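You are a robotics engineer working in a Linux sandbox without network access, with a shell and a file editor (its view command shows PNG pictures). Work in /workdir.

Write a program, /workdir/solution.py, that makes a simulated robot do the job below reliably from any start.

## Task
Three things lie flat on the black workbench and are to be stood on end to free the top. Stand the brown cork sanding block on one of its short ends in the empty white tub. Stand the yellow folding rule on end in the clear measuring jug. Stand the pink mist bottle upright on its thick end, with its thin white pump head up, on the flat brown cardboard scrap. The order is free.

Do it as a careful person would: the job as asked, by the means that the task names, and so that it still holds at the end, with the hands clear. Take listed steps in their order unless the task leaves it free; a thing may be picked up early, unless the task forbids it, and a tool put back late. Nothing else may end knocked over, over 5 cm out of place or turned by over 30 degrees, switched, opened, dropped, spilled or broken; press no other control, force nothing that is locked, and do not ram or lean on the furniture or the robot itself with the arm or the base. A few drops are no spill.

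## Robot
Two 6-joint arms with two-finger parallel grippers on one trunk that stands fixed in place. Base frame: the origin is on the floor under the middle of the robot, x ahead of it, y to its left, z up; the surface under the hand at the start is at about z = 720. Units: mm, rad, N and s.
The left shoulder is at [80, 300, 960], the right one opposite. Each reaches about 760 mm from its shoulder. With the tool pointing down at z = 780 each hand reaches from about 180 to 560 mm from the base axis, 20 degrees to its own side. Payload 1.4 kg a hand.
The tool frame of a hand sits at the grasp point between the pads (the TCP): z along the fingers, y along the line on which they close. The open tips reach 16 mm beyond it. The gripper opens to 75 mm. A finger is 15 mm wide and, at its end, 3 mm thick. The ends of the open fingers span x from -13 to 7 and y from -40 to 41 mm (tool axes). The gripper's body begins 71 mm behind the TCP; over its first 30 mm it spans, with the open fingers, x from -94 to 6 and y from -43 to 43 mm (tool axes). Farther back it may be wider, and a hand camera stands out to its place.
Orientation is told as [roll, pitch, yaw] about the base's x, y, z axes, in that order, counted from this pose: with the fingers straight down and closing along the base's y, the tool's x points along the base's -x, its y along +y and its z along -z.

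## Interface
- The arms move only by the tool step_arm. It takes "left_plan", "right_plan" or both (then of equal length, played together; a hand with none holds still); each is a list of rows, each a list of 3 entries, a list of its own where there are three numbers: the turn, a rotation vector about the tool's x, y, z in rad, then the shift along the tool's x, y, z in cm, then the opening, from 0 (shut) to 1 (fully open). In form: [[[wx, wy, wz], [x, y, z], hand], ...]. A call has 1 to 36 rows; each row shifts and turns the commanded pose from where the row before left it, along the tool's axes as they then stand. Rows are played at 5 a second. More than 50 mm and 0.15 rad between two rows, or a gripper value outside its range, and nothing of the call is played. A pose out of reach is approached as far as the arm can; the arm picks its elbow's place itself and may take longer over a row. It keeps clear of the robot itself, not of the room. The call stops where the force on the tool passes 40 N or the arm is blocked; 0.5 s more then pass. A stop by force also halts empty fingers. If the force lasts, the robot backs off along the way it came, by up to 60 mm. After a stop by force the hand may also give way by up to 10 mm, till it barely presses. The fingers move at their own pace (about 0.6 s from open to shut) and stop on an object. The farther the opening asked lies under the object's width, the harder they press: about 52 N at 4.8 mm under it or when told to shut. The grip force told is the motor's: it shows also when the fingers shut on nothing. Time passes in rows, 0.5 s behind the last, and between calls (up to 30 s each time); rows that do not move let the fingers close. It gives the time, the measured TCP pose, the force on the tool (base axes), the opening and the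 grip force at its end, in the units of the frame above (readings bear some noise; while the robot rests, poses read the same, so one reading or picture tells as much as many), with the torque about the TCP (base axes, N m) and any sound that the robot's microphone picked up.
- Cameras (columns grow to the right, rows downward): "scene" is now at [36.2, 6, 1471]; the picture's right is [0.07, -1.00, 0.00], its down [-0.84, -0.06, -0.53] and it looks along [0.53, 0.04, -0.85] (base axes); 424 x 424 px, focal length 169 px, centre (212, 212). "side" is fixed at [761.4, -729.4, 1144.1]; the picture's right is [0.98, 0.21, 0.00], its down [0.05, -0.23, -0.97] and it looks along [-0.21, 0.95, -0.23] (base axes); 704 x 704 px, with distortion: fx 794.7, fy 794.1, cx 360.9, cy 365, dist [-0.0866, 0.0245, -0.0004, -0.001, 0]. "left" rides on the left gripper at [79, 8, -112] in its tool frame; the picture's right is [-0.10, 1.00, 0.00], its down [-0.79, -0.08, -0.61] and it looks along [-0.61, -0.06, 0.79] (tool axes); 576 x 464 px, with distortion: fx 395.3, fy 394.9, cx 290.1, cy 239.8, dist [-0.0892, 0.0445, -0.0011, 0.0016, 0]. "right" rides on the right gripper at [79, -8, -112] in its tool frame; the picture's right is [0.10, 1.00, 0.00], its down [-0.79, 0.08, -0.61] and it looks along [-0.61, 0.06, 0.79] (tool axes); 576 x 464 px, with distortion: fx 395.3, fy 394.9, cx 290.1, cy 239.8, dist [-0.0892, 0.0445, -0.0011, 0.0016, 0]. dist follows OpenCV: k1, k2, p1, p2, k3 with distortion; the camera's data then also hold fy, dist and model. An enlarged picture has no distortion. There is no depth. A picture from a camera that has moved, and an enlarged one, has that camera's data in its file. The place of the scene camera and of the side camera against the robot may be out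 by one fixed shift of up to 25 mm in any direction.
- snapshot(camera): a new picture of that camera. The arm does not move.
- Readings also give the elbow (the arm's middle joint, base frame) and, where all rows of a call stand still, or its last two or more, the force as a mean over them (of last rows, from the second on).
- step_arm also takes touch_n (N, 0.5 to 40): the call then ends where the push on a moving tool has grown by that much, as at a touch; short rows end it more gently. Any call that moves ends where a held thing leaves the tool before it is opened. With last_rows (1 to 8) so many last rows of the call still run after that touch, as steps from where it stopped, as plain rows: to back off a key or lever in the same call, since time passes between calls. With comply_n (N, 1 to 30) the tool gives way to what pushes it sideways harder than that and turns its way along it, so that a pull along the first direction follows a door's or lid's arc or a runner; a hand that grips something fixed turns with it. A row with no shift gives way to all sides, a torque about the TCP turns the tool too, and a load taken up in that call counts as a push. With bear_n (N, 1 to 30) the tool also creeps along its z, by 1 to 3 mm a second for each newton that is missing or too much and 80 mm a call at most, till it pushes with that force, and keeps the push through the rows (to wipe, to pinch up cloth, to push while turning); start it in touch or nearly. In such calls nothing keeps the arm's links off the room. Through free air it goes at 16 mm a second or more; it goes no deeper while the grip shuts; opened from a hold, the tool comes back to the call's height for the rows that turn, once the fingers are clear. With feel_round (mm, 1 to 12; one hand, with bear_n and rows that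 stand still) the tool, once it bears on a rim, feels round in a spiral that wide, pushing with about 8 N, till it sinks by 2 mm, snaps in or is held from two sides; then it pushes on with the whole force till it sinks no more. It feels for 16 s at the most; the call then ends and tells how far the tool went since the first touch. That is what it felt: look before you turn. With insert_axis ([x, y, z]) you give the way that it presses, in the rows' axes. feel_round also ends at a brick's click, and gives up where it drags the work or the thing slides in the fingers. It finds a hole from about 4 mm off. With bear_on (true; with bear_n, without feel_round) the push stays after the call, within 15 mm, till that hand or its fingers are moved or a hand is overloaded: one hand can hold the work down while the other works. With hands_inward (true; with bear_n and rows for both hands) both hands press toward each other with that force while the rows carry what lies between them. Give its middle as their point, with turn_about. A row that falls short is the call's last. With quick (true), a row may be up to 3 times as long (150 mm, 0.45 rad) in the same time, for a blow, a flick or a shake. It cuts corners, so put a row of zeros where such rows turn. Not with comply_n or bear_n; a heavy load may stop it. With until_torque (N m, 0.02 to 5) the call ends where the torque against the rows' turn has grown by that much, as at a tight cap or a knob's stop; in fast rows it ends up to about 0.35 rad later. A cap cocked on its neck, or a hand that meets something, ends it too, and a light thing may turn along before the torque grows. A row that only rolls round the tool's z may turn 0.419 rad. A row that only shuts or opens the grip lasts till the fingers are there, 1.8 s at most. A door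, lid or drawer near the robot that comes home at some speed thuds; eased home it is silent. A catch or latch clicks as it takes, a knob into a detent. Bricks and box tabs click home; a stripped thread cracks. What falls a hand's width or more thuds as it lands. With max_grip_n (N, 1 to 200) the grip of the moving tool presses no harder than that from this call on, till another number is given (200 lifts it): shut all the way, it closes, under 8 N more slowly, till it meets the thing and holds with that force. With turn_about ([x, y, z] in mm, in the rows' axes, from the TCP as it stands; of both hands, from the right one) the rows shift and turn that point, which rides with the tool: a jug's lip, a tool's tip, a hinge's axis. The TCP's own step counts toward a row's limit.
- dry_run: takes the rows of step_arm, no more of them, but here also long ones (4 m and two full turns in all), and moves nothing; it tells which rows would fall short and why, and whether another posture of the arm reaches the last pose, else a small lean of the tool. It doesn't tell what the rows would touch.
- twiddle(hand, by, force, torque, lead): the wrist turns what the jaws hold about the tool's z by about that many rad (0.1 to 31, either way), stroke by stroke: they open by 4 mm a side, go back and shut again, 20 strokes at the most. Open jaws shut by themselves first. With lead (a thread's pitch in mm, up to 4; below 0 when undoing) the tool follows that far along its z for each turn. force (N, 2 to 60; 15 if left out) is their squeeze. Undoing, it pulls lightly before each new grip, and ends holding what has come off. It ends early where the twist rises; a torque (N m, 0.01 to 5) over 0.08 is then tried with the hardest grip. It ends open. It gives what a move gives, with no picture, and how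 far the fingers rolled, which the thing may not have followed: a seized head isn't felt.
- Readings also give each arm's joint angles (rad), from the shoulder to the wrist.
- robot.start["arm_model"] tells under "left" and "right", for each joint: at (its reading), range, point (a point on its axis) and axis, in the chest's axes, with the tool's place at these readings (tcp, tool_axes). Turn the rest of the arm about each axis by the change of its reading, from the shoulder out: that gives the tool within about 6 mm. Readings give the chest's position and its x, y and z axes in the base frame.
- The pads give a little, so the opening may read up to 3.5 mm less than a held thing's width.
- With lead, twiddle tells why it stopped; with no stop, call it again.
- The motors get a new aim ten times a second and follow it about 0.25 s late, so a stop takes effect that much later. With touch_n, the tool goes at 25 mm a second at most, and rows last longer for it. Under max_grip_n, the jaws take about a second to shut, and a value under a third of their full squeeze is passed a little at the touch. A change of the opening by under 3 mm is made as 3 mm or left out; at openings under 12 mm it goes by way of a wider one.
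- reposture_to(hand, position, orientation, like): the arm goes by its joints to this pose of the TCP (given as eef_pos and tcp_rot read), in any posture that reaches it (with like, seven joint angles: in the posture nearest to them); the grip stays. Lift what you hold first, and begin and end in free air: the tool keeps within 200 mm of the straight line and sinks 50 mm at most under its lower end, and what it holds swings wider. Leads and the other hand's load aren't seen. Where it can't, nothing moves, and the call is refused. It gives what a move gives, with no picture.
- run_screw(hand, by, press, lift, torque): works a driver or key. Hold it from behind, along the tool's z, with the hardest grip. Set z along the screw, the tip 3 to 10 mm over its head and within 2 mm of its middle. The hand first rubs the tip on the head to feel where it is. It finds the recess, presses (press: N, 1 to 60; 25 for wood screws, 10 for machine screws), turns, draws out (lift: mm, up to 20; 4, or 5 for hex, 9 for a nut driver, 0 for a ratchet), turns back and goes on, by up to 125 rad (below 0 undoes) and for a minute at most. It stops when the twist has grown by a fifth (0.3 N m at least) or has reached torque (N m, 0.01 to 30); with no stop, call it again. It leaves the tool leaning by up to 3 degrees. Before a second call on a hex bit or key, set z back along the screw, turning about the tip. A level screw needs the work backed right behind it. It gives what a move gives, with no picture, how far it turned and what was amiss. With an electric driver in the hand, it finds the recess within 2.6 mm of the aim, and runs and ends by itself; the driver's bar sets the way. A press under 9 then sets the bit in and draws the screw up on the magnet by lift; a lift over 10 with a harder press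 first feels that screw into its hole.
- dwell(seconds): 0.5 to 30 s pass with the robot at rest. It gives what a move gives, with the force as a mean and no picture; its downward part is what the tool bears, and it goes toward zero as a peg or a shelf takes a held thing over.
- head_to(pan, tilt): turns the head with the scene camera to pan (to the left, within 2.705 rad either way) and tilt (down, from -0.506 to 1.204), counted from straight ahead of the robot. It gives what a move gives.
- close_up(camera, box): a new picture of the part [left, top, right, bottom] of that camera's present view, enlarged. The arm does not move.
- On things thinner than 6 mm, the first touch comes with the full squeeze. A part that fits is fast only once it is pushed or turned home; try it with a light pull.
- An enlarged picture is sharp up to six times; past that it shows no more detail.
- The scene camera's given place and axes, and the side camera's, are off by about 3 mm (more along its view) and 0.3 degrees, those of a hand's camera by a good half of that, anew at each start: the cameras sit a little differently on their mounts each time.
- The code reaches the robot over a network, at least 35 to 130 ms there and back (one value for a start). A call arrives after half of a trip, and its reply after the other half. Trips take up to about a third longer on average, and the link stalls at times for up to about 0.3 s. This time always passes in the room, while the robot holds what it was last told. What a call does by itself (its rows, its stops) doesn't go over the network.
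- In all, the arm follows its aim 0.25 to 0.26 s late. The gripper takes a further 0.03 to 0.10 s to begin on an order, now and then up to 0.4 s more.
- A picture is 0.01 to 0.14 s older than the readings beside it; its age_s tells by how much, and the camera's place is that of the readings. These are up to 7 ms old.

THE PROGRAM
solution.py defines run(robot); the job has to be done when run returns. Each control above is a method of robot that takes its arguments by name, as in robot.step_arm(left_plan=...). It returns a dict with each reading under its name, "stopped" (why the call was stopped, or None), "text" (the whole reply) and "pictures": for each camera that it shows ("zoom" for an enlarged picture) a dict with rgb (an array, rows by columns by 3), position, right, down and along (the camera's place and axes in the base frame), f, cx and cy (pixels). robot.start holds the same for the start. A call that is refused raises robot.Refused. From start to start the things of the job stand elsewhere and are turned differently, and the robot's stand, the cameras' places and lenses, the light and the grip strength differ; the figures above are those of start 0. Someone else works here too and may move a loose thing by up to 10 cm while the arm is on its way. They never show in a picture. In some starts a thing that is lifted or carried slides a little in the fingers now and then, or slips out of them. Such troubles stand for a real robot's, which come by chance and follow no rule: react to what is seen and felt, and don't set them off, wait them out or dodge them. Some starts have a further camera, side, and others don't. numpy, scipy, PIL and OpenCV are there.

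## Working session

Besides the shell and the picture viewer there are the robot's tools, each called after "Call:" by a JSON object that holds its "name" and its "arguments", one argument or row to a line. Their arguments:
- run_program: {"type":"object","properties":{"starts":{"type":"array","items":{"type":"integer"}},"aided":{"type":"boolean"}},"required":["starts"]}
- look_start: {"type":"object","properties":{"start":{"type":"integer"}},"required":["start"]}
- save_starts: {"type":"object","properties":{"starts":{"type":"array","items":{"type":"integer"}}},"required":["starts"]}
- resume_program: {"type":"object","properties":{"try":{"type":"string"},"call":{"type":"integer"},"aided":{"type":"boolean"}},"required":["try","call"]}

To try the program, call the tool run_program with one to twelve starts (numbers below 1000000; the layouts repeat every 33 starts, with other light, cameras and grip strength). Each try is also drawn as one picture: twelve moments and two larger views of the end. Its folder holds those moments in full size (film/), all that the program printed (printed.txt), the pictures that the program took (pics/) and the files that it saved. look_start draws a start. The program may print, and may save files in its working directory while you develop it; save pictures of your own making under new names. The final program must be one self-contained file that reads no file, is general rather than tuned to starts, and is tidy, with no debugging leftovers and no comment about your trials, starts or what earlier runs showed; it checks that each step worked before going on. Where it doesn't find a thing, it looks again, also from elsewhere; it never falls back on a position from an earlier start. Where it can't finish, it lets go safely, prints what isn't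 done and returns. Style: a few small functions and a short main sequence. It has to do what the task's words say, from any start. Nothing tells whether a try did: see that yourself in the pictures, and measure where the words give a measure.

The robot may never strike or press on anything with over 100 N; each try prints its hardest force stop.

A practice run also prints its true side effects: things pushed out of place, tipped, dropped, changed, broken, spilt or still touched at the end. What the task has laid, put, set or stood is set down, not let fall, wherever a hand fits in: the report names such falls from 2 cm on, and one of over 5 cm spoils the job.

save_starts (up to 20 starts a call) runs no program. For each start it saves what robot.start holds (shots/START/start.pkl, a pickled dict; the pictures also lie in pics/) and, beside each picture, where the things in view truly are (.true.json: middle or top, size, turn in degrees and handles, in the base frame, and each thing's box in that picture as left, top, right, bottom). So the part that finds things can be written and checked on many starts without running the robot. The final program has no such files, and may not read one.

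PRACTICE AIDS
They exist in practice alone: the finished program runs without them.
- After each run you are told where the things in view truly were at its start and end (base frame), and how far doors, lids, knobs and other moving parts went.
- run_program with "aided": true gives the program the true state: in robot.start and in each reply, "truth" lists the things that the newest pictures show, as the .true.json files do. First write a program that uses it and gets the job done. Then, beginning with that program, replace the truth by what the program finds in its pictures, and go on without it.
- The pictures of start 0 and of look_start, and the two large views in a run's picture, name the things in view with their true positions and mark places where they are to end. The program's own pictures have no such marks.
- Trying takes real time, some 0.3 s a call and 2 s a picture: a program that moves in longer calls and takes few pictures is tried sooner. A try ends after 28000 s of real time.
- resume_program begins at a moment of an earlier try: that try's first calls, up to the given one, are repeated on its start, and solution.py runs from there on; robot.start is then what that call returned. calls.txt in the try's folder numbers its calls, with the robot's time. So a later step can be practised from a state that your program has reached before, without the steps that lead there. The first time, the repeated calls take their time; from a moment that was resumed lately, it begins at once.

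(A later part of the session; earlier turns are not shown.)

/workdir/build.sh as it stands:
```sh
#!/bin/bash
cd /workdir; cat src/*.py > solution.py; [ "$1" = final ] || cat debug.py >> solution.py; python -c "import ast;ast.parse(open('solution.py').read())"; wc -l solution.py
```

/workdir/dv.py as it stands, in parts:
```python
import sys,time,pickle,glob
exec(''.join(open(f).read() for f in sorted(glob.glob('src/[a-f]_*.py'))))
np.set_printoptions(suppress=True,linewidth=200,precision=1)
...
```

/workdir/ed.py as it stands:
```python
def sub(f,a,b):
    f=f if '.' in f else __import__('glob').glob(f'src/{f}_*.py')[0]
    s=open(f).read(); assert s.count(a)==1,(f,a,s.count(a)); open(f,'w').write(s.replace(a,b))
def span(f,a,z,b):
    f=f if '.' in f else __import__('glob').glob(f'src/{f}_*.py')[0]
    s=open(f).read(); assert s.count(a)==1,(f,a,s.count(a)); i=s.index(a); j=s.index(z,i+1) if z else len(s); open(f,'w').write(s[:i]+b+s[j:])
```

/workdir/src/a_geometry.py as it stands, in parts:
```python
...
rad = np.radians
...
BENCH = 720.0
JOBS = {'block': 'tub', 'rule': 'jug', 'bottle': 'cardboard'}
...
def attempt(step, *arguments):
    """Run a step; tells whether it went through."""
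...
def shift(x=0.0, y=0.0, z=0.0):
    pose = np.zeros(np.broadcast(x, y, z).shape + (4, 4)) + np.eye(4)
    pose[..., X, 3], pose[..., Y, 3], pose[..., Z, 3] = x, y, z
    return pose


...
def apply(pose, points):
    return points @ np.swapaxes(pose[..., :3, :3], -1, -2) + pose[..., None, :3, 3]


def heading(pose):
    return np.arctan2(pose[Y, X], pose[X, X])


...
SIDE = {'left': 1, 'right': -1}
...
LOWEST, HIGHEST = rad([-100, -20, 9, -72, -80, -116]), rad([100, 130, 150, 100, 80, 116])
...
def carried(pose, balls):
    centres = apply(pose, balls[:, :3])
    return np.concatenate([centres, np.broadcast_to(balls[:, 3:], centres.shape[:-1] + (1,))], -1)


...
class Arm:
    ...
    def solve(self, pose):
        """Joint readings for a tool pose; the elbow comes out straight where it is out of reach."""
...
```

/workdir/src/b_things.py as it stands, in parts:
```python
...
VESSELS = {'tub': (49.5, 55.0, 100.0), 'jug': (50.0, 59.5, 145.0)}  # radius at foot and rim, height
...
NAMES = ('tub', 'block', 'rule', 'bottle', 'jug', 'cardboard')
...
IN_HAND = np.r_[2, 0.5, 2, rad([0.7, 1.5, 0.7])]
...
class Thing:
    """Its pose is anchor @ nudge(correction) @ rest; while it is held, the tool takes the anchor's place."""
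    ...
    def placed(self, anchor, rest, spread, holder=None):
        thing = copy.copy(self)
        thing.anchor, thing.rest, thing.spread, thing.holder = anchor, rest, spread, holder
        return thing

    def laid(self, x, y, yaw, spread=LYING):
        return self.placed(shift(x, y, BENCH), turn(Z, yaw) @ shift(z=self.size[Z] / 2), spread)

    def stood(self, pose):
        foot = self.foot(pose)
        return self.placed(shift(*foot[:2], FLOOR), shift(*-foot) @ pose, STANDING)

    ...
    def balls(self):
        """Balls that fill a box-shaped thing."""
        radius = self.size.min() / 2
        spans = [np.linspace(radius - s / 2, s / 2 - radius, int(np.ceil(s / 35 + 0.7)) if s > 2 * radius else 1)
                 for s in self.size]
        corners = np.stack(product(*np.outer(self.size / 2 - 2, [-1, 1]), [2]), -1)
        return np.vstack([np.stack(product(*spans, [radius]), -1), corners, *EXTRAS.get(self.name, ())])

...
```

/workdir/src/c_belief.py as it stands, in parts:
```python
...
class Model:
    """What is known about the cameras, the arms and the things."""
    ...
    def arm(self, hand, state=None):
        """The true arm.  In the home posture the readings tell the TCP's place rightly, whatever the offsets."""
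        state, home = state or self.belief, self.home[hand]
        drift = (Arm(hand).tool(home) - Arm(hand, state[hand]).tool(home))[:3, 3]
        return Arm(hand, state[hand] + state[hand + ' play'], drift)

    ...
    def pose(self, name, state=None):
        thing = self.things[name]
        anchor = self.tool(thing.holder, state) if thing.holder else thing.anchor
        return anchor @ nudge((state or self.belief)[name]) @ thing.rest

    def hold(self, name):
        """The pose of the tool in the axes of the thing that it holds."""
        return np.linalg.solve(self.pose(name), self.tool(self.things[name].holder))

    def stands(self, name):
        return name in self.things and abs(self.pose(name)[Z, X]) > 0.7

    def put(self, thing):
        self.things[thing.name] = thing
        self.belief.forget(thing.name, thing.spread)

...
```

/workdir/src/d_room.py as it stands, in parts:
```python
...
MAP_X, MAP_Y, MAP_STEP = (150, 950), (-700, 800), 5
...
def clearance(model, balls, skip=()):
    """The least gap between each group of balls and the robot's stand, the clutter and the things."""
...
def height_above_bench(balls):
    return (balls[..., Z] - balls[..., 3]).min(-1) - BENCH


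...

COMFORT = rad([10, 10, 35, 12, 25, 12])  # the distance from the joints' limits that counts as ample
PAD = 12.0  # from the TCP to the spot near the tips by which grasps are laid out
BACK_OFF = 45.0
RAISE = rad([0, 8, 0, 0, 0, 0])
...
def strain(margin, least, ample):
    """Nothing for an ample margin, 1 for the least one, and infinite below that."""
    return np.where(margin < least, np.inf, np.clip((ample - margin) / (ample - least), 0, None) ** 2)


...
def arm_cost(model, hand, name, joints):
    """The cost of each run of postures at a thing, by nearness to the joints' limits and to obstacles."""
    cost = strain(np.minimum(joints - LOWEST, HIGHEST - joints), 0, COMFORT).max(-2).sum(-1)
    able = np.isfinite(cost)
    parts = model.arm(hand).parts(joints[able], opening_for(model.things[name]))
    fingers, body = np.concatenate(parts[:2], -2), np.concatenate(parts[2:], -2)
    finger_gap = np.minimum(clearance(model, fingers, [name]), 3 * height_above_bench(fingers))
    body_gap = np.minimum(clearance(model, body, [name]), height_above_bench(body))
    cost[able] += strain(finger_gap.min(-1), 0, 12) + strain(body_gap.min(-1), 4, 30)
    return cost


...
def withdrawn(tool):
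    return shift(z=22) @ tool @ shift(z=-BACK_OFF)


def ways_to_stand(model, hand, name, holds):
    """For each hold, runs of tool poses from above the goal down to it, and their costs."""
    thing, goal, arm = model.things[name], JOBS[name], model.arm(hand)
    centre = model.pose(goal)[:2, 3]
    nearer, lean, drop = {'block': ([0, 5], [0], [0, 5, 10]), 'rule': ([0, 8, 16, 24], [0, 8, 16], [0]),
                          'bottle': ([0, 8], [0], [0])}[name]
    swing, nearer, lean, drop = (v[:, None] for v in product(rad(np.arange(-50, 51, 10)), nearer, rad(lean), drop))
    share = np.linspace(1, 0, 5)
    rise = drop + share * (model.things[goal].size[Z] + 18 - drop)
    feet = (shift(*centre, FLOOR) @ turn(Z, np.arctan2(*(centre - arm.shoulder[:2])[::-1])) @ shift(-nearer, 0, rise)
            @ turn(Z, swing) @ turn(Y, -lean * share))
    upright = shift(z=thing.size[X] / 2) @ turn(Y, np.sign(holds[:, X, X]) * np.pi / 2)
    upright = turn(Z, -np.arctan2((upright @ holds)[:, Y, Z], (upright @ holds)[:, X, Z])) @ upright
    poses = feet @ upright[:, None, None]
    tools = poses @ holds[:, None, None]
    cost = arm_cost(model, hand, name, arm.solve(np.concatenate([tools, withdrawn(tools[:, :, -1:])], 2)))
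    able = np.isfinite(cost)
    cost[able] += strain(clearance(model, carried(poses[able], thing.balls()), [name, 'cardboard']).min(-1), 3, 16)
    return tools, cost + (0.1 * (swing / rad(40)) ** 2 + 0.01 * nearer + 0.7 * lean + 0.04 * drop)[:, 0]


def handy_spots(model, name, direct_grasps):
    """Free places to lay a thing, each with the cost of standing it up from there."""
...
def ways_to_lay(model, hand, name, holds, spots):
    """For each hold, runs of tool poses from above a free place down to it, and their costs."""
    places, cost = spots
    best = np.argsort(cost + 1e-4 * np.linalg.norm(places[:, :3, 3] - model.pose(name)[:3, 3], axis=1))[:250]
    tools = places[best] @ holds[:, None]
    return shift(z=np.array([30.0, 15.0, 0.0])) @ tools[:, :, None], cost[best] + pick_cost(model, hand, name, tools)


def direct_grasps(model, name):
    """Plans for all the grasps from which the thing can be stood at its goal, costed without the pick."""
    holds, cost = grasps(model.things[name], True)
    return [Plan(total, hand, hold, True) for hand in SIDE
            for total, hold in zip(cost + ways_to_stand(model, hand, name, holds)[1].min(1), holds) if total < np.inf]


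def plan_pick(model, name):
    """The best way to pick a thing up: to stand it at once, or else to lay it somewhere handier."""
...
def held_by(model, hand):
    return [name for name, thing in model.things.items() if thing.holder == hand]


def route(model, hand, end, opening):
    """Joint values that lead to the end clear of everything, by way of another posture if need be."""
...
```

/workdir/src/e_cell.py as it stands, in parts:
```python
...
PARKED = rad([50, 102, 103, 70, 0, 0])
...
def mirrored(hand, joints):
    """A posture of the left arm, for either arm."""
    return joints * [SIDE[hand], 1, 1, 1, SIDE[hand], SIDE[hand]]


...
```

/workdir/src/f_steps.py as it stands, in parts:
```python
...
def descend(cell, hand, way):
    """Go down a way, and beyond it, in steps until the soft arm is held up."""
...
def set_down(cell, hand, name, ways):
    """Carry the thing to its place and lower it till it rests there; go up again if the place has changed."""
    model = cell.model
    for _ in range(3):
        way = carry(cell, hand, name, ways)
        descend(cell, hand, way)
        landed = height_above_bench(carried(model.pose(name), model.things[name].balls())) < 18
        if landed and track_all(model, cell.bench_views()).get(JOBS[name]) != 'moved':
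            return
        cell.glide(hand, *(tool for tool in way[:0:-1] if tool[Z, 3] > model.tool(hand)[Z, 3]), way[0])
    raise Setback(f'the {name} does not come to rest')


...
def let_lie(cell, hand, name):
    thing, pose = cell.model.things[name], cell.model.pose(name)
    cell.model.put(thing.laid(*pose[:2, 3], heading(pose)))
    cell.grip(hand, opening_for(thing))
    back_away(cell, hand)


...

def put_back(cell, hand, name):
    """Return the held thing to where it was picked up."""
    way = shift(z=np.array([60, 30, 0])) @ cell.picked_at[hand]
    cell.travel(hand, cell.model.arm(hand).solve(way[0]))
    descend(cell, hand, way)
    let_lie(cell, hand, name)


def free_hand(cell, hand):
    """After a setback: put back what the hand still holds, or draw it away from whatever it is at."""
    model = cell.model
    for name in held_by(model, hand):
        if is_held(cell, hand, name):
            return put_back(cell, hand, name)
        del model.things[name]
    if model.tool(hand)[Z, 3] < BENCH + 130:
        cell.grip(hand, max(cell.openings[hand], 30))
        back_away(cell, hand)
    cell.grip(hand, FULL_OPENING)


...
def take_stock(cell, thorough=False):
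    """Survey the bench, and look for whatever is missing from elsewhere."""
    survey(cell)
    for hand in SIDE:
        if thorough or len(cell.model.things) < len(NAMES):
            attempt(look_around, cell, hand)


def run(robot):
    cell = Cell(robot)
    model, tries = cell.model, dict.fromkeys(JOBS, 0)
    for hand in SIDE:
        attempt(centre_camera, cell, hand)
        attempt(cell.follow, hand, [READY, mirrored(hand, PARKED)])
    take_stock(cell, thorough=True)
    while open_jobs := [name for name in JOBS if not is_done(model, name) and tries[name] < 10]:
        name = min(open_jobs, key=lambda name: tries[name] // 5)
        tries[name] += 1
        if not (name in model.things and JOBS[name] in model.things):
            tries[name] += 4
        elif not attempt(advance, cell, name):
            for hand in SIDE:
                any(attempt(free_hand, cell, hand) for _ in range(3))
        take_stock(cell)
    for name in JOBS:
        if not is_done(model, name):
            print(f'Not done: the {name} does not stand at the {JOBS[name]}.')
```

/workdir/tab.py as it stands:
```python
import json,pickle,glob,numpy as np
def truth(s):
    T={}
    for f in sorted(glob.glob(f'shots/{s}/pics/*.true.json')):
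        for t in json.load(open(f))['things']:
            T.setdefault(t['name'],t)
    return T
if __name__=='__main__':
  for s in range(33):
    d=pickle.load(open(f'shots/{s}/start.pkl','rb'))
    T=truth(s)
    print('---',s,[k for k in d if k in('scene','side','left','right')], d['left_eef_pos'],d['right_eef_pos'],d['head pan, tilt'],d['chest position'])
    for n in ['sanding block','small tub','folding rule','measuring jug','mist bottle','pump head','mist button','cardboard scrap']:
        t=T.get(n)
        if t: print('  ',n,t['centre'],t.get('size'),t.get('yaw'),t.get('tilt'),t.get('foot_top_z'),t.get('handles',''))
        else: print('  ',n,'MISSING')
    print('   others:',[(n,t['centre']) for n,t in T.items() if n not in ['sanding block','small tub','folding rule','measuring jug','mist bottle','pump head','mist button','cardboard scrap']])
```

View /workdir/start0/pics/000_scene.png

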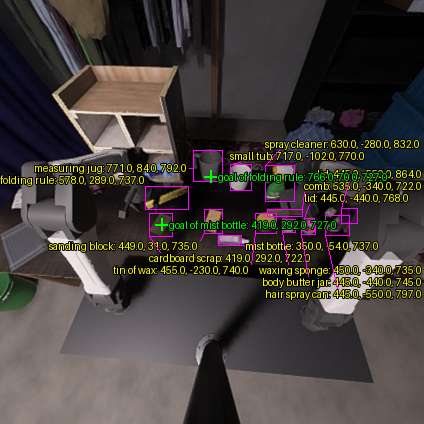

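```bash
cd /workdir && cat > t_plan.py <<'EOF'
import sys,time,pickle,glob,os
exec(''.join(open(f).read() for f in sorted(glob.glob('src/[a-f]_*.py'))))
np.set_printoptions(suppress=True,linewidth=200,precision=1)
exec(os.environ.get('PATCH',''))
from tab import truth
TN={'block':'sanding block','tub':'small tub','rule':'folding rule','jug':'measuring jug','bottle':'mist bottle','cardboard':'cardboard scrap'}
def true(T,n):
    t=T[TN[n]]; yaw=rad(t['yaw']+(90 if n=='bottle' else 0)); c=np.array(t['centre'][:2])+{'jug':-15,'bottle':2}.get(n,0)*np.array([np.cos(yaw),np.sin(yaw)]); return c,yaw
PARK=lambda h:mirrored(h,PARKED)
def world(s):
    T=truth(s); m=Model({h:PARK(h) for h in SIDE})
    for n in NAMES:
        c,yaw=true(T,n); m.put(Thing(n).laid(*c,yaw))
    bx,by=T['mist bottle']['centre'][:2]
    x,y=np.meshgrid(np.arange(*MAP_X,MAP_STEP),np.arange(*MAP_Y,MAP_STEP),indexing='ij'); x=x-bx; y=y-by
    tall=((x>335)&(y>275)&(y<700))
    d=np.array([bx+280-36,by-226-6.]); d/=np.linalg.norm(d); u=(x-280)*d[0]+(y+226)*d[1]; w=-(x-280)*d[1]+(y+226)*d[0]
    tall|=np.hypot(np.minimum(u,0),w)<40
    low=tall|(np.hypot(x-105,y+176)<48)|((y<-215)&(x>50)&(x<210))
    m.clutter=[distance_transform_edt(~c)*MAP_STEP for c in(low,tall)]
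    return m
def desc(m,n,p):
    H=p.hold; pitch=np.degrees(np.arcsin(H[0,2]*np.sign(H[0,0]))); return '%s%s a%d b%d u%d c%.2f'%(p.hand[0],'' if p.direct else '*',round(pitch),round(np.degrees(np.arcsin(H[2,1]))),H[0,3],p.cost)
def simulate(m,names=JOBS):
    line=''
    for n in names:
        line+=' | '
        try:
          for k in range(3):
            p=plan_pick(m,n); h=p.hand; line+=desc(m,n,p); th=m.things[n]; A=m.arm(h)
            q=A.solve(m.pose(n)@p.hold@shift(z=-BACK_OFF))+RAISE
            line+=' e%d'%np.degrees(A.solve(m.pose(n)@p.hold)[2])
            line+='v'*(len(route(m,h,q,75))-1)
            tool=shift(z=25)@m.pose(n)@p.hold; m.joints[h]=A.solve(tool)+RAISE
            m.put(th.placed(None,np.linalg.inv(p.hold),IN_HAND,h))
            tools,c=ways_to_stand(m,h,n,p.hold[None]) if p.direct else ways_to_lay(m,h,n,p.hold[None],handy_spots(m,n,direct_grasps(m,n)))
            way=tools[0,c[0].argmin()]; line+='(%.2f e%d)'%(c.min(),np.degrees(A.solve(way)[:,2].min()))
            line+='v'*(len(route(m,h,A.solve(way[0]),40))-1)
            P=way[-1]@np.linalg.inv(p.hold)
            m.put(th.stood(P) if p.direct else th.laid(*P[:2,3],heading(P)))
            m.joints[h]=A.solve(withdrawn(way[-1]) if p.direct else way[-1]@shift(z=-BACK_OFF))
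            line+='v'*(len(route(m,h,PARK(h),60))-1); m.joints[h]=PARK(h)
            if p.direct: break
            line+=' > '
        except Setback as e: line+=' !! %s'%e; m.joints={h:PARK(h) for h in SIDE}; m.things[n].holder and m.things.pop(n)
    return line
if __name__=='__main__':
 for s in ([int(a) for a in sys.argv[1:]] or range(33)):
    m=world(s); t0=time.time(); line='%2d'%s+simulate(m)
    print(line,'%.0fs'%(time.time()-t0),flush=True)
EOF
(OMP_NUM_THREADS=1 python t_plan.py > p1.txt 2>&1 &) ; OMP_NUM_THREADS=1 PATCH="LOWEST[2]=rad(24);COMFORT[2]=rad(22)" python t_plan.py > p2.txt 2>&1; sleep 5; cat p1.txt; echo; cat p2.txt
```

```text
 0 | l* a-5 b0 u1 c1.61 e46(0.41 e45)v > r a25 b0 u-48 c0.41 e56v(0.26 e44)vv | l a10 b0 u-91 c0.32 e70(0.17 e34)vv | r a25 b0 u-30 c0.64 e114(0.01 e49)vv 8s
 1 | l* a-10 b-5 u-2 c1.60 e48(0.34 e120)vv > l a35 b0 u-49 c0.30 e92(0.08 e89)vv | l a0 b0 u81 c0.06 e43(0.00 e66)vv | r* a-5 b0 u13 c1.44 e69v(0.23 e53)vv > l a30 b0 u-22 c0.23 e63v(0.18 e119)vv 15s
 2 | l* a-15 b-5 u-36 c1.95 e42(0.63 e88)v > r a15 b0 u-46 c0.63 e55(0.51 e36)vv | l a-5 b0 u-80 c0.45 e28(0.07 e40)vv | l* a0 b0 u0 c1.41 e51(0.21 e60)v > l a30 b0 u-22 c0.21 e57(0.16 e115)vv 10s
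 3 | l* a10 b0 u18 c1.76 e47(0.52 e58)v > r a20 b0 u-47 c0.52 e49(0.40 e42)vv | l a10 b0 u83 c0.01 e44(0.01 e41)vv | r a30 b0 u-22 c0.34 e102(0.00 e49)vv 9s
 4 | l* a0 b0 u0 c1.50 e67(0.30 e113)v > l a35 b0 u-49 c0.30 e88(0.08 e60)v | l* a-5 b0 u-1 c1.21 e53(0.01 e45)v > l a10 b0 u-83 c0.01 e68(0.00 e49)vv | r a25 b0 u-30 c0.64 e114(0.01 e69)vv 16s
 5 | l a25 b0 u48 c0.44 e81v(0.27 e41)vv | l* a-25 b0 u5 c1.32 e39(0.00 e109)vv > l a15 b0 u-84 c0.00 e50(0.00 e70)vv | l* a0 b0 u0 c1.28 e51(0.08 e53) > r a25 b0 u-30 c0.08 e71(0.01 e42)vv 13s
 6 | l* a-30 b15 u39 c3.02 e27(0.34 e78)v > r a35 b0 u49 c0.30 e82(0.08 e47)vv | l a10 b0 u-83 c0.46 e26(0.10 e45)vv | r a30 b0 u-22 c0.34 e102(0.00 e66)vv 7s
 7 | r* a-5 b0 u1 c1.51 e48(0.31 e47)v > r a35 b0 u-49 c0.31 e53(0.09 e40)vv | l* a-25 b0 u5 c1.33 e41(0.02 e64)vv > l a5 b0 u-82 c0.02 e53(0.00 e46)vv | r a30 b0 u-22 c0.12 e103(0.00 e73)vv 13s
 8 | r* a-5 b0 u1 c1.51 e43(0.31 e115)v > r a35 b0 u-49 c0.31 e71(0.09 e49)vv | l a-5 b0 u80 c0.46 e38(0.33 e35)vv | r a30 b0 u-22 c0.12 e103(0.00 e91)vv 6s
 9 | l a35 b0 u49 c1.18 e66(0.08 e48)v | l* a-10 b0 u-2 c1.65 e48(0.43 e52)v > l a0 b0 u-81 c0.43 e58(0.38 e32)vv | r a30 b0 u-22 c0.34 e102v(0.00 e92)vv 7s
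10 | l* a-25 b0 u-38 c1.66 e44(0.33 e92)v > r a35 b0 u-49 c0.33 e67(0.12 e45)v | l* a-20 b0 u-51 c1.74 e46(0.41 e63)vv > l a0 b0 u-81 c0.41 e67(0.36 e33)vv | r* a0 b0 u0 c1.25 e50(0.05 e48)v > l a30 b0 u-22 c0.05 e56(0.00 e98)vv 12s
11 | l a25 b0 u-48 c1.01 e36v(0.42 e30)vv | l* a-5 b0 u1 c1.25 e48(0.05 e51)vv > l a0 b0 u-81 c0.05 e51(0.00 e45)vv | r a25 b0 u-30 c0.64 e114(0.01 e69)vv 7s
12 | l* a0 b0 u0 c1.81 e46(0.61 e80)v > r a15 b0 u-46 c0.61 e48(0.49 e39)vv | l a0 b0 u-81 c0.43 e28(0.07 e40)vv | r a30 b0 u-22 c0.34 e102(0.00 e58)vv 6s
13 | l* a-25 b-10 u-38 c2.77 e32(1.07 e83)v > r a10 b0 u-45 c1.07 e53(0.94 e28)vv | l* a20 b10 u51 c1.90 e41(0.39 e61)v > l a10 b0 u-83 c0.39 e65(0.38 e32)vv | r a25 b0 u-30 c0.86 e82(0.01 e77)vv 7s
14 | l a30 b0 u49 c0.60 e72(0.24 e34)vv | l* a-15 b0 u3 c1.34 e42(0.10 e64)vv > l a15 b0 u-84 c0.10 e52(0.10 e45)vv | l* a0 b0 u0 c1.25 e51(0.05 e64)vv > r a30 b0 u-22 c0.05 e67(0.00 e80)vv 10s
15 | r a35 b0 u49 c0.30 e48v(0.08 e71)vv | l* a-10 b0 u2 c1.21 e46(0.00 e65)vv > l a15 b0 u-84 c0.00 e52(0.00 e69)vv | r a25 b0 u-30 c0.64 e114(0.01 e65)vv 11s
16 | l a15 b0 u-46 c0.72 e61(0.50 e79)v | l* a-10 b0 u-2 c1.48 e48(0.27 e60)vv > l a10 b0 u83 c0.27 e51(0.26 e34)vv | r a30 b0 u-22 c0.34 e102v(0.00 e54)vv 7s
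17 | r* a-20 b0 u-37 c1.81 e44(0.52 e53)v > r a25 b0 u-48 c0.52 e55(0.38 e32)vv | l* a15 b-15 u50 c2.29 e29(0.41 e63)v > l a0 b0 u-81 c0.41 e108(0.36 e33)vv | r a30 b0 u-22 c0.12 e103(0.00 e64)vv 8s
18 | r* a-10 b0 u35 c1.72 e44v(0.47 e117)v > r a25 b0 u-48 c0.46 e70(0.31 e36)vv | l* a15 b-20 u3 c2.00 e35(0.01 e65)v > l a10 b0 u-83 c0.01 e63(0.00 e49)vv | r a30 b0 u-22 c0.12 e103(0.00 e102)vv 11s
19 | r* a5 b5 u17 c1.58 e49v(0.32 e111)v > r a35 b0 u-49 c0.32 e92(0.10 e38)vv | l* a-20 b0 u4 c1.72 e41(0.44 e74)vv > l a-5 b0 u-80 c0.44 e46(0.36 e33)vv | l* a0 b0 u0 c1.25 e51(0.05 e53) > r a30 b0 u-22 c0.05 e72(0.00 e63)vv 11s
20 | r* a-20 b0 u-4 c1.75 e42v(0.49 e115)vv > r a25 b0 u-48 c0.48 e108(0.34 e34)vv | l* a5 b15 u1 c1.97 e30(0.21 e63)v > l a0 b0 u-81 c0.21 e59(0.16 e35)vv | r a30 b0 u-22 c0.34 e102(0.00 e65)vv 6s
21 | l* a20 b-10 u-37 c1.94 e33(0.31 e106)v > l a35 b0 u49 c0.31 e92(0.09 e41)v | l* a10 b15 u2 c1.70 e35(0.02 e57)v > l a5 b0 u-82 c0.02 e68(0.00 e45)vv | r a30 b0 u-22 c0.34 e102v(0.00 e45)vv 11s
22 | r* a-20 b-10 u-37 c2.09 e37v(0.48 e95)v > r a25 b0 u-48 c0.48 e98(0.34 e34)vv | l* a20 b-10 u51 c1.89 e41(0.36 e64)v > l a0 b0 u-81 c0.36 e98(0.31 e36)vv | l* a0 b0 u0 c1.36 e51(0.16 e58)v > l a30 b0 u-22 c0.16 e50(0.11 e114)vv 9s
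23 | l* a-5 b0 u-1 c1.50 e45(0.30 e98)v > l a35 b0 u-49 c0.30 e67(0.08 e62)v | l a15 b0 u-92 c1.00 e58(0.26 e34)vv | r a30 b0 u-22 c0.34 e102v(0.00 e47)vv 8s
24 | r* a-15 b5 u19 c1.60 e43(0.31 e117)v > r a35 b0 u-49 c0.30 e71(0.08 e63)vv | l a0 b0 u-81 c0.14 e38(0.04 e40)vv | r a25 b0 u-30 c0.16 e103(0.01 e44)vv 7s
25 | r* a10 b0 u-2 c1.53 e74(0.32 e40)vv > r a35 b0 u-49 c0.31 e45v(0.09 e63)vv | l* a-15 b0 u-3 c1.28 e49(0.05 e52)vv > l a5 b0 u-82 c0.05 e69(0.03 e44)vv | r a25 b0 u-30 c0.64 e114(0.01 e70)vv 12s
26 | l* a0 b-5 u0 c1.87 e47(0.63 e59)v > r a15 b0 u-46 c0.63 e55(0.51 e38)vv | l a-10 b0 u79 c0.60 e26(0.09 e42)vv | l* a0 b0 u0 c1.37 e51(0.17 e58)v > l a30 b0 u-22 c0.17 e50(0.12 e116)vv 7s
27 | r* a-5 b0 u1 c1.60 e59v(0.39 e47)vv > r a35 b0 u-49 c0.31 e53(0.09 e63)vv | l a-10 b0 u79 c0.26 e46(0.08 e68)vv | r a25 b0 u-30 c0.64 e114(0.01 e90)vv 7s
28 | r* a-10 b0 u18 c1.76 e46(0.54 e109)v > r a20 b0 u-47 c0.54 e63(0.41 e39)vv | l a-10 b0 u79 c0.46 e28(0.08 e47)vv | r a30 b0 u-22 c0.34 e102(0.00 e44)vv 5s
29 | l a15 b0 u-46 c0.59 e43(0.47 e43)vv | l* a-10 b-10 u-2 c1.54 e34(0.05 e62)v > l a0 b0 u-81 c0.05 e53(0.00 e42)vv | l* a0 b0 u0 c1.25 e66(0.05 e75)vv > r a30 b0 u-22 c0.05 e63v(0.00 e84)vv 9s
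30 | l* a-20 b0 u37 c2.30 e47(1.01 e93)v > r a15 b0 u46 c1.01 e57(0.89 e24)vv | l* a25 b10 u52 c1.74 e33(0.10 e85)v > l a10 b0 u-83 c0.10 e92(0.10 e42)vv | r* a-5 b0 u-16 c1.36 e45(0.15 e54)v > l a30 b0 u-22 c0.15 e71(0.10 e112)vv 10s
31 | l* a0 b-10 u0 c1.75 e41(0.30 e57)v > r a35 b0 u-49 c0.30 e101(0.08 e49)v | l* a-25 b0 u5 c1.30 e50(0.01 e94)vv > l a10 b0 u-83 c0.01 e56(0.00 e48)vv | r* a-5 b0 u-16 c1.32 e45(0.11 e54)vv > l a30 b0 u-22 c0.11 e50(0.06 e111)vv 14s

 0 | l* a-5 b0 u1 c1.62 e46(0.41 e56)v > r a25 b0 u-48 c0.41 e49v(0.27 e44)vv | l a10 b0 u-91 c0.40 e70(0.24 e40)vv | r a25 b0 u-30 c0.64 e114(0.01 e49)vv 7s
 1 | l* a-10 b0 u-18 c1.52 e49(0.30 e120)v > l a35 b0 u-49 c0.30 e125v(0.08 e89)vv | l a-5 b0 u80 c0.09 e55(0.00 e70)vv | r* a-5 b0 u13 c1.36 e69v(0.15 e53)vv > l a30 b0 u-22 c0.15 e63v(0.10 e127)vv 17s
 2 | l* a-20 b-5 u-37 c2.10 e47(0.77 e93)v > r a15 b0 u-46 c0.77 e55(0.65 e36)vv | l a-10 b0 u-79 c0.93 e31(0.13 e43)vv | l* a0 b0 u0 c1.35 e51(0.15 e58)v > l a30 b0 u-22 c0.15 e50(0.10 e123)vv 11s
 3 | l* a10 b0 u18 c1.78 e47(0.54 e58)v > r a20 b0 u-47 c0.54 e49(0.42 e42)vv | l a10 b0 u83 c0.07 e44(0.05 e41)vv | r a30 b0 u-22 c0.34 e102(0.00 e49)vv 8s
 4 | l* a0 b0 u0 c1.50 e67(0.30 e112)vv > l a35 b0 u-49 c0.30 e125(0.08 e60)v | l* a-5 b0 u-1 c1.21 e53(0.01 e48)v > l a10 b0 u-83 c0.01 e48(0.00 e49)vv | r a25 b0 u-30 c0.64 e114(0.01 e69)vv 16s
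 5 | l a25 b0 u48 c0.47 e81v(0.30 e41)vv | l* a-20 b0 u51 c1.33 e50(0.00 e119)vv > l a15 b0 u-84 c0.00 e58(0.00 e70)vv | l* a0 b0 u0 c1.31 e51(0.11 e53) > r a25 b0 u-30 c0.11 e71(0.04 e42)vv 12s
 6 | l* a-30 b15 u39 c3.54 e27(0.30 e89)v > r a35 b0 u-49 c0.30 e125(0.08 e47)vv | l* a15 b-5 u-3 c1.46 e40(0.10 e73)v > l a10 b0 u-83 c0.10 e68(0.10 e45)vv | r a30 b0 u-22 c0.34 e102(0.00 e66)vv 10s
 7 | r* a-5 b0 u1 c1.55 e48(0.35 e115)v > r a30 b0 u-49 c0.35 e76(0.18 e51)vv | l* a-20 b0 u51 c1.35 e49(0.02 e59)vv > l a5 b0 u-82 c0.02 e58(0.00 e46)vv | r a30 b0 u-22 c0.12 e103(0.00 e73)vv 12s
 8 | r* a-5 b0 u17 c1.52 e52(0.31 e122)v > r a35 b0 u-49 c0.31 e82(0.09 e49)vv | l a-10 b0 u79 c0.65 e50(0.51 e35)vv | r a30 b0 u-22 c0.12 e103(0.00 e91)vv 6s
 9 | l a35 b0 u49 c1.18 e66(0.08 e48)v | l* a-10 b0 u-2 c1.86 e48(0.64 e52)vv > l a-5 b0 u-80 c0.64 e62(0.55 e34)vv | r a30 b0 u-22 c0.34 e102v(0.00 e92)vv 6s
10 | l* a-30 b0 u-22 c1.68 e46(0.34 e94)v > r a35 b0 u-49 c0.34 e67(0.12 e45)v | l* a-20 b0 u-51 c1.98 e46(0.65 e49)vv > l a-5 b0 u-80 c0.65 e50(0.56 e35)vv | r* a0 b0 u0 c1.25 e50(0.05 e48)v > l a30 b0 u-22 c0.05 e56(0.00 e98)vv 10s
11 | l a25 b0 u-48 c1.45 e36v(0.72 e34)vv | l* a-5 b0 u1 c1.26 e48(0.05 e51)vv > l a0 b0 u-81 c0.05 e52(0.00 e45)vv | r a25 b0 u-30 c0.64 e114(0.01 e69)vv 7s
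12 | l* a-5 b0 u-1 c1.89 e55(0.68 e87)v > r a15 b0 u-46 c0.68 e48(0.56 e39)vv | l a-10 b0 u-79 c1.03 e30(0.15 e45)vv | r a30 b0 u-22 c0.34 e102(0.00 e58)vv 5s
13 | l* a-30 b-10 u-39 c3.27 e40(1.48 e98)v > r a10 b0 u-45 c1.48 e64(1.35 e33)vv | l* a20 b10 u51 c2.10 e41(0.55 e61)v > l a5 b0 u-82 c0.55 e67(0.52 e38)vv | r a25 b0 u-30 c0.86 e82(0.01 e77)vv 7s
14 | l a25 b0 u48 c0.65 e70(0.26 e46)vv | l* a-20 b0 u4 c1.36 e53(0.10 e63)vv > l a15 b0 u-84 c0.10 e52(0.10 e45)vv | l* a0 b0 u0 c1.25 e51(0.05 e64)vv > r a30 b0 u-22 c0.05 e67(0.00 e80)vv 9s
15 | r a35 b0 u49 c0.30 e48v(0.08 e71)vv | l* a-10 b0 u2 c1.22 e46(0.00 e65)vv > l a15 b0 u-84 c0.00 e52(0.00 e69)vv | r a25 b0 u-30 c0.64 e114(0.01 e65)vv 11s
16 | l a15 b0 u-46 c0.72 e61(0.50 e79)v | l* a-10 b0 u-2 c1.52 e48(0.31 e47)v > l a5 b0 u-82 c0.31 e60(0.29 e44)vv | r a30 b0 u-22 c0.34 e102v(0.00 e54)vv 6s
17 | r* a-25 b0 u-21 c1.84 e46(0.54 e54)v > r a20 b0 u-47 c0.54 e56(0.41 e43)vv | l* a10 b-20 u49 c2.61 e42(0.60 e77)v > l a-5 b0 u-80 c0.60 e100(0.51 e35)vv | r a30 b0 u-22 c0.12 e103(0.00 e64)vv 7s
18 | r* a-15 b0 u19 c1.76 e48v(0.52 e126)v > r a20 b0 u47 c0.52 e127(0.40 e46)vv | l* a10 b-20 u49 c2.06 e40(0.01 e59)v > l a10 b0 u-83 c0.01 e63(0.00 e49)vv | r a30 b0 u-22 c0.12 e103(0.00 e102)vv 11s
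19 | r* a5 b5 u17 c1.60 e49v(0.35 e111)v > r a30 b0 u-49 c0.35 e95(0.18 e50)vv | l* a-25 b0 u5 c1.97 e50(0.67 e69)vv > l a-5 b0 u-80 c0.67 e59(0.59 e33)vv | l* a0 b0 u0 c1.25 e51(0.05 e60)v > l a30 b0 u-22 c0.05 e57(0.00 e112)vv 11s
20 | r* a-15 b0 u-36 c1.79 e48v(0.53 e114)v > r a20 b0 u-47 c0.53 e110(0.40 e44)vv | l* a0 b20 u0 c2.18 e45(0.28 e74)v > l a0 b0 u-81 c0.28 e59(0.23 e40)vv | r a30 b0 u-22 c0.34 e102(0.00 e65)vv 6s
21 | l* a20 b-10 u-37 c2.19 e33(0.32 e66)v > r a35 b0 u-49 c0.32 e46(0.08 e82)v | l* a10 b15 u49 c1.82 e39(0.02 e46)v > l a5 b0 u-82 c0.02 e50(0.00 e45)vv | r a30 b0 u-22 c0.34 e102v(0.00 e45)vv 10s
22 | r* a-20 b-10 u-37 c2.29 e37v(0.54 e95)v > r a20 b0 u-47 c0.54 e101(0.42 e44)vv | l* a25 b-10 u52 c2.02 e43(0.46 e118)vv > l a-5 b0 u-80 c0.46 e72(0.37 e38)vv | l* a0 b0 u0 c1.31 e51(0.11 e77)v > l a30 b0 u-22 c0.11 e59(0.06 e120)vv 8s
23 | l* a-5 b0 u-1 c1.51 e45(0.30 e98)v > l a35 b0 u-49 c0.30 e67(0.08 e62)v | l a15 b0 u-92 c1.09 e58(0.35 e39)vv | r a30 b0 u-22 c0.34 e102v(0.00 e47)vv 7s
24 | r* a-15 b0 u19 c1.54 e46(0.30 e126)v > r a35 b0 u-49 c0.30 e82(0.08 e63)vv | l a-5 b0 u-80 c0.32 e39(0.03 e46)vv | r a25 b0 u-30 c0.16 e103(0.01 e44)vv 6s
25 | l* a-15 b0 u-19 c1.56 e50(0.32 e70)v > r a35 b0 u-49 c0.32 e45v(0.09 e63)vv | l* a-15 b0 u-3 c1.28 e49(0.05 e50)v > l a5 b0 u-82 c0.05 e60(0.03 e44)vv | r a25 b0 u-30 c0.64 e114(0.01 e70)vv 11s
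26 | l* a0 b5 u0 c1.94 e51(0.69 e69)v > r a15 b0 u46 c0.69 e55(0.57 e40)vv | l* a0 b5 u0 c1.41 e44(0.15 e46) > l a0 b0 u-81 c0.15 e50(0.10 e45)vv | l* a0 b0 u0 c1.31 e51(0.11 e60)v > l a30 b0 u-22 c0.11 e57(0.06 e122)vv 9s
27 | r* a-5 b0 u1 c1.60 e59v(0.39 e47)vv > r a35 b0 u-49 c0.31 e53(0.09 e63)vv | l a-10 b0 u79 c0.26 e46(0.08 e68)vv | r a25 b0 u-30 c0.64 e114(0.01 e90)vv 7s
28 | r* a-10 b0 u18 c1.82 e46(0.59 e101)v > r a15 b0 u-46 c0.59 e55(0.47 e48)vv | l a-10 b0 u79 c0.96 e28(0.08 e47)vv | r a30 b0 u-22 c0.34 e102(0.00 e44)vv 5s
29 | l a15 b0 u-46 c0.62 e43(0.49 e43)vv | l* a0 b15 u0 c1.67 e50(0.08 e75)v > l a0 b0 u-81 c0.08 e53(0.03 e42)vv | l* a0 b0 u0 c1.25 e66(0.05 e75)vv > r a30 b0 u-22 c0.05 e81(0.00 e84)vv 9s
30 | l* a-20 b0 u37 c2.71 e47(1.42 e121)v > r a10 b0 u-45 c1.42 e62(1.29 e34)vv | l* a20 b15 u51 c1.88 e43(0.12 e118)vv > l a5 b0 u-82 c0.12 e91(0.10 e47)vv | r* a-10 b0 u-2 c1.29 e48(0.08 e57)vv > l a30 b0 u-22 c0.08 e50(0.03 e121)vv 9s
31 | l* a0 b-10 u0 c1.80 e41(0.30 e57)v > r a35 b0 u-49 c0.30 e101(0.08 e49)v | l* a-25 b0 u5 c1.30 e50(0.01 e94)vv > l a10 b0 u-83 c0.01 e56(0.00 e48)vv | r* a-10 b0 u-2 c1.26 e48(0.05 e57)vv > l a30 b0 u-22 c0.05 e50(0.00 e118)vv 13s
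32 | r a15 b0 u-46 c0.59 e76v(0.47 e49)vv | l a25 b0 u86 c0.13 e80(0.10 e46)vv | r a25 b0 u-30 c0.64 e114(0.01 e95)vv 3s
```

```bash
cd /workdir && cp -r src old/src_v2b && python - <<'EOF'
from ed import *
sub('d',"COMFORT = rad([10, 10, 35, 12, 25, 12])  # the distance from the joints' limits that counts as ample\n",
"COMFORT = rad([10, 10, 37, 12, 25, 12])  # the distance from the joints' limits that counts as ample\nAVERSION = np.array([1, 1, 3.5, 1, 1, 1])  # the cost at a limit: a straight elbow makes the arm hard to steer\n")
sub('d',"    cost = strain(np.minimum(joints - LOWEST, HIGHEST - joints), 0, COMFORT).max(-2).sum(-1)\n",
"    cost = strain(np.minimum(joints - LOWEST, HIGHEST - joints), 0, COMFORT).max(-2) @ AVERSION\n")
sub('d',"'bottle': ([0, 8], [0], [0])}","'bottle': ([5, 11], [0], [0])}")
EOF
grep -h TRUTH runs/01[0-5]*/log.txt | grep -E "tub|jug|cardboard" | head -40; for f in runs/01[0-5]*/log.txt; do echo $f $(grep -c "moved" $f); done | tr '\n' ' '; ls runs/015_start30; cat runs/015_start30/calls.txt | wc -l; tail -3 runs/015_start30/calls.txt
```

```text
[30 p17] TRUTH measuring jug [720.0, 80.0, 792.0] -> [708.0, 29.0, 792.0] 72.0 0
[91 p41] TRUTH measuring jug [708.0, 29.0, 792.0] -> [717.0, 29.0, 792.0] 76.0 0
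runs/010_start32/log.txt 1 runs/010_start5/log.txt 0 runs/010_start9/log.txt 0 runs/011_start13/log.txt 2 runs/011_start17/log.txt 0 runs/011_start18/log.txt 0 runs/011_start20/log.txt 0 runs/011_start21/log.txt 0 runs/011_start22/log.txt 1 runs/011_start30/log.txt 0 runs/011_start6/log.txt 1 runs/012_start17/log.txt 0 runs/012_start5/log.txt 0 runs/012_start6/log.txt 0 runs/012_start9/log.txt 0 runs/013_start100/log.txt 0 runs/013_start103/log.txt 3 runs/014_start13/log.txt 0 runs/014_start18/log.txt 0 runs/014_start20/log.txt 0 runs/014_start21/log.txt 1 runs/014_start22/log.txt 1 runs/014_start30/log.txt 0 runs/015_start106/log.txt 0 runs/015_start107/log.txt 0 runs/015_start108/log.txt 1 runs/015_start13/log.txt 1 runs/015_start18/log.txt 1 runs/015_start30/log.txt 7 calls.txt
film
film.png
log.txt
moves.pkl
pics
printed.txt
solution.py
views.pkl
374
372 533.7 s close_up
373 533.8 s close_up
374 533.9 s close_up
```

```bash
cd /workdir && grep -H -B3 "track.* moved" runs/01[0-5]*/log.txt | grep -E "TRUTH|moved" | sed 's/runs.//; s/.log.txt//' | cut -c1-170 | head -60
```

```text
010_start32-[30 p19] TRUTH sanding block [423.0, 2.0, 735.0] -> [462.0, -44.0, 735.0] 101.0 0
010_start32:[31 p20] track right block moved q0.98 s1 err [-1.4 -1.5  0. ] tilt 0/0
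011_start13-[43 p27] TRUTH sanding block [613.0, 34.0, 735.0] -> [623.0, 31.0, 735.0] 31.0 0
011_start13:[44 p28] track left block moved q0.87 s1 err [-0.2  3.   0. ] tilt 0/0
011_start13:[181 p93] track scene block moved q1.00 s0 err [ 2.3  0.5 -0. ] tilt 0/0
011_start22-[56 p31] TRUTH sanding block [345.0, -160.0, 735.0] -> [258.0, -140.0, 735.0] -59.0 0
011_start22:[57 p32] track right block moved q1.00 s1 err [-4.5 -2.7  0. ] tilt 0/0
011_start6:[53 p31] track right block moved q0.99 s0 err [-7.   7.9  0. ] tilt 0/0
013_start103:[119 p51] track left rule moved q0.99 s0 err [-42.  -18.8  -0. ] tilt 0/0
013_start103-[119 p51] SETBACK the rule has been moved
013_start103:[124 p53] track scene rule moved q1.00 s0 err [ 0.3 -0.  -0. ] tilt 0/0
014_start21-[30 p17] TRUTH measuring jug [720.0, 80.0, 792.0] -> [708.0, 29.0, 792.0] 72.0 0
014_start21:[33 p20] track scene jug moved q0.97 s0 err [3.3 0.5 0.5] tilt 0/0
014_start22-[35 p20] TRUTH sanding block [571.0, -6.0, 735.0] -> [585.0, -71.0, 735.0] 83.0 0
014_start22:[36 p21] track right block moved q0.98 s1 err [-1.  -1.5  0. ] tilt 0/0
015_start108:[39 p23] track scene block moved q1.00 s0 err [ 0.7 -3.9  0. ] tilt 0/0
015_start13-[35 p20] TRUTH sanding block [607.0, 35.0, 735.0] -> [666.0, 104.0, 735.0] 28.0 0
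015_start13:[36 p21] track right block moved q1.00 s3 err [ 4.5  6.7 -0. ] tilt 0/0
015_start18-[35 p20] TRUTH sanding block [569.0, -152.0, 735.0] -> [621.0, -209.0, 735.0] -163.0 0
015_start18:[36 p21] track right block moved q1.00 s7 err [0.5 0.8 0.1] tilt 0/0
015_start30:[155 p71] track left rule moved q0.00 s0 err [ 44.9 -19.8  -0. ] tilt 0/0
015_start30:[161 p73] track scene rule moved q1.00 s0 err [ 8.  -1.4 -0. ] tilt 0/0
015_start30:[167 p77] track left rule moved q0.00 s0 err [ 27.3 -12.2   0. ] tilt 0/0
015_start30:[171 p80] track left rule moved q0.88 s0 err [-46.9 -18.7  -0. ] tilt 0/0
015_start30:[182 p86] track scene rule moved q1.00 s0 err [ 7.4 -1.4  0. ] tilt 0/0
015_start30:[188 p90] track left rule moved q0.00 s0 err [ 32.1 -14.1   0. ] tilt 0/0
015_start30:[199 p96] track scene rule moved q1.00 s0 err [ 7.4 -1.2 -0. ] tilt 0/0
```

```bash
cd /workdir && python - <<'EOF'
from ed import *
span('f','def put_back(','def free_hand(','''def put_back(cell, hand, name):
    """Return the held thing to where it was picked up or, if that way is barred, lower it where it is."""
    model, end = cell.model, cell.picked_at[hand]
    if not attempt(cell.travel, hand, model.arm(hand).solve(shift(z=50) @ end)):
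        end = shift(z=-model.height(name)) @ model.tool(hand)
    descend(cell, hand, np.array([shift(z=1) @ model.tool(hand), end]))
    let_lie(cell, hand, name)


''')
sub('c','''    def stands(self, name):''','''    def height(self, name):
        """Of a thing's lowest point above the bench."""
        return apply(self.pose(name), self.things[name].corners)[:, Z].min() - BENCH

    def stands(self, name):''')
sub('f','''        landed = height_above_bench(carried(model.pose(name), model.things[name].balls())) < 18
        if landed and track_all''','''        if model.height(name) < 18 and track_all''')
sub('f','''        elif not attempt(advance, cell, name):
            for hand in SIDE:
                any(attempt(free_hand, cell, hand) for _ in range(3))
        take_stock(cell)
''','''        elif not attempt(advance, cell, name):
            for hand in SIDE:
                any(attempt(free_hand, cell, hand) for _ in range(6))
            if any(held_by(model, hand) for hand in SIDE):
                break
        take_stock(cell)
''')
EOF
./build.sh
cat > t_move.py <<'EOF'
from t_plan import *
rng=np.random.default_rng(int(sys.argv[1]))
for k in range(int(sys.argv[2])):
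    s=int(rng.integers(33)); n=NAMES[k%6]
    for _ in range(50):
        m=world(s); P=m.pose(n); a=rng.uniform(0,6.28); d=rng.uniform(50,100); xy=P[:2,3]+d*np.array([np.cos(a),np.sin(a)])
        m.put(m.things[n].laid(*xy,heading(P)+rad(rng.uniform(-15,15))))
        t=m.things[n]; pts=apply(m.pose(n),t.corners); 
        b=np.c_[pts,0*pts[:,0]] if n in VESSELS else carried(m.pose(n),t.balls())
        if clearance(m,b,[n])>10: break
    job=n if n in JOBS else [j for j in JOBS if JOBS[j]==n][0]
    print(s,n,P[:2,3].round(),'->',xy.round(),simulate(m,[job]),flush=True)
EOF
(OMP_NUM_THREADS=1 nohup python t_move.py 1 180 > p1.txt 2>&1 &)
```

```text
1318 solution.py
```

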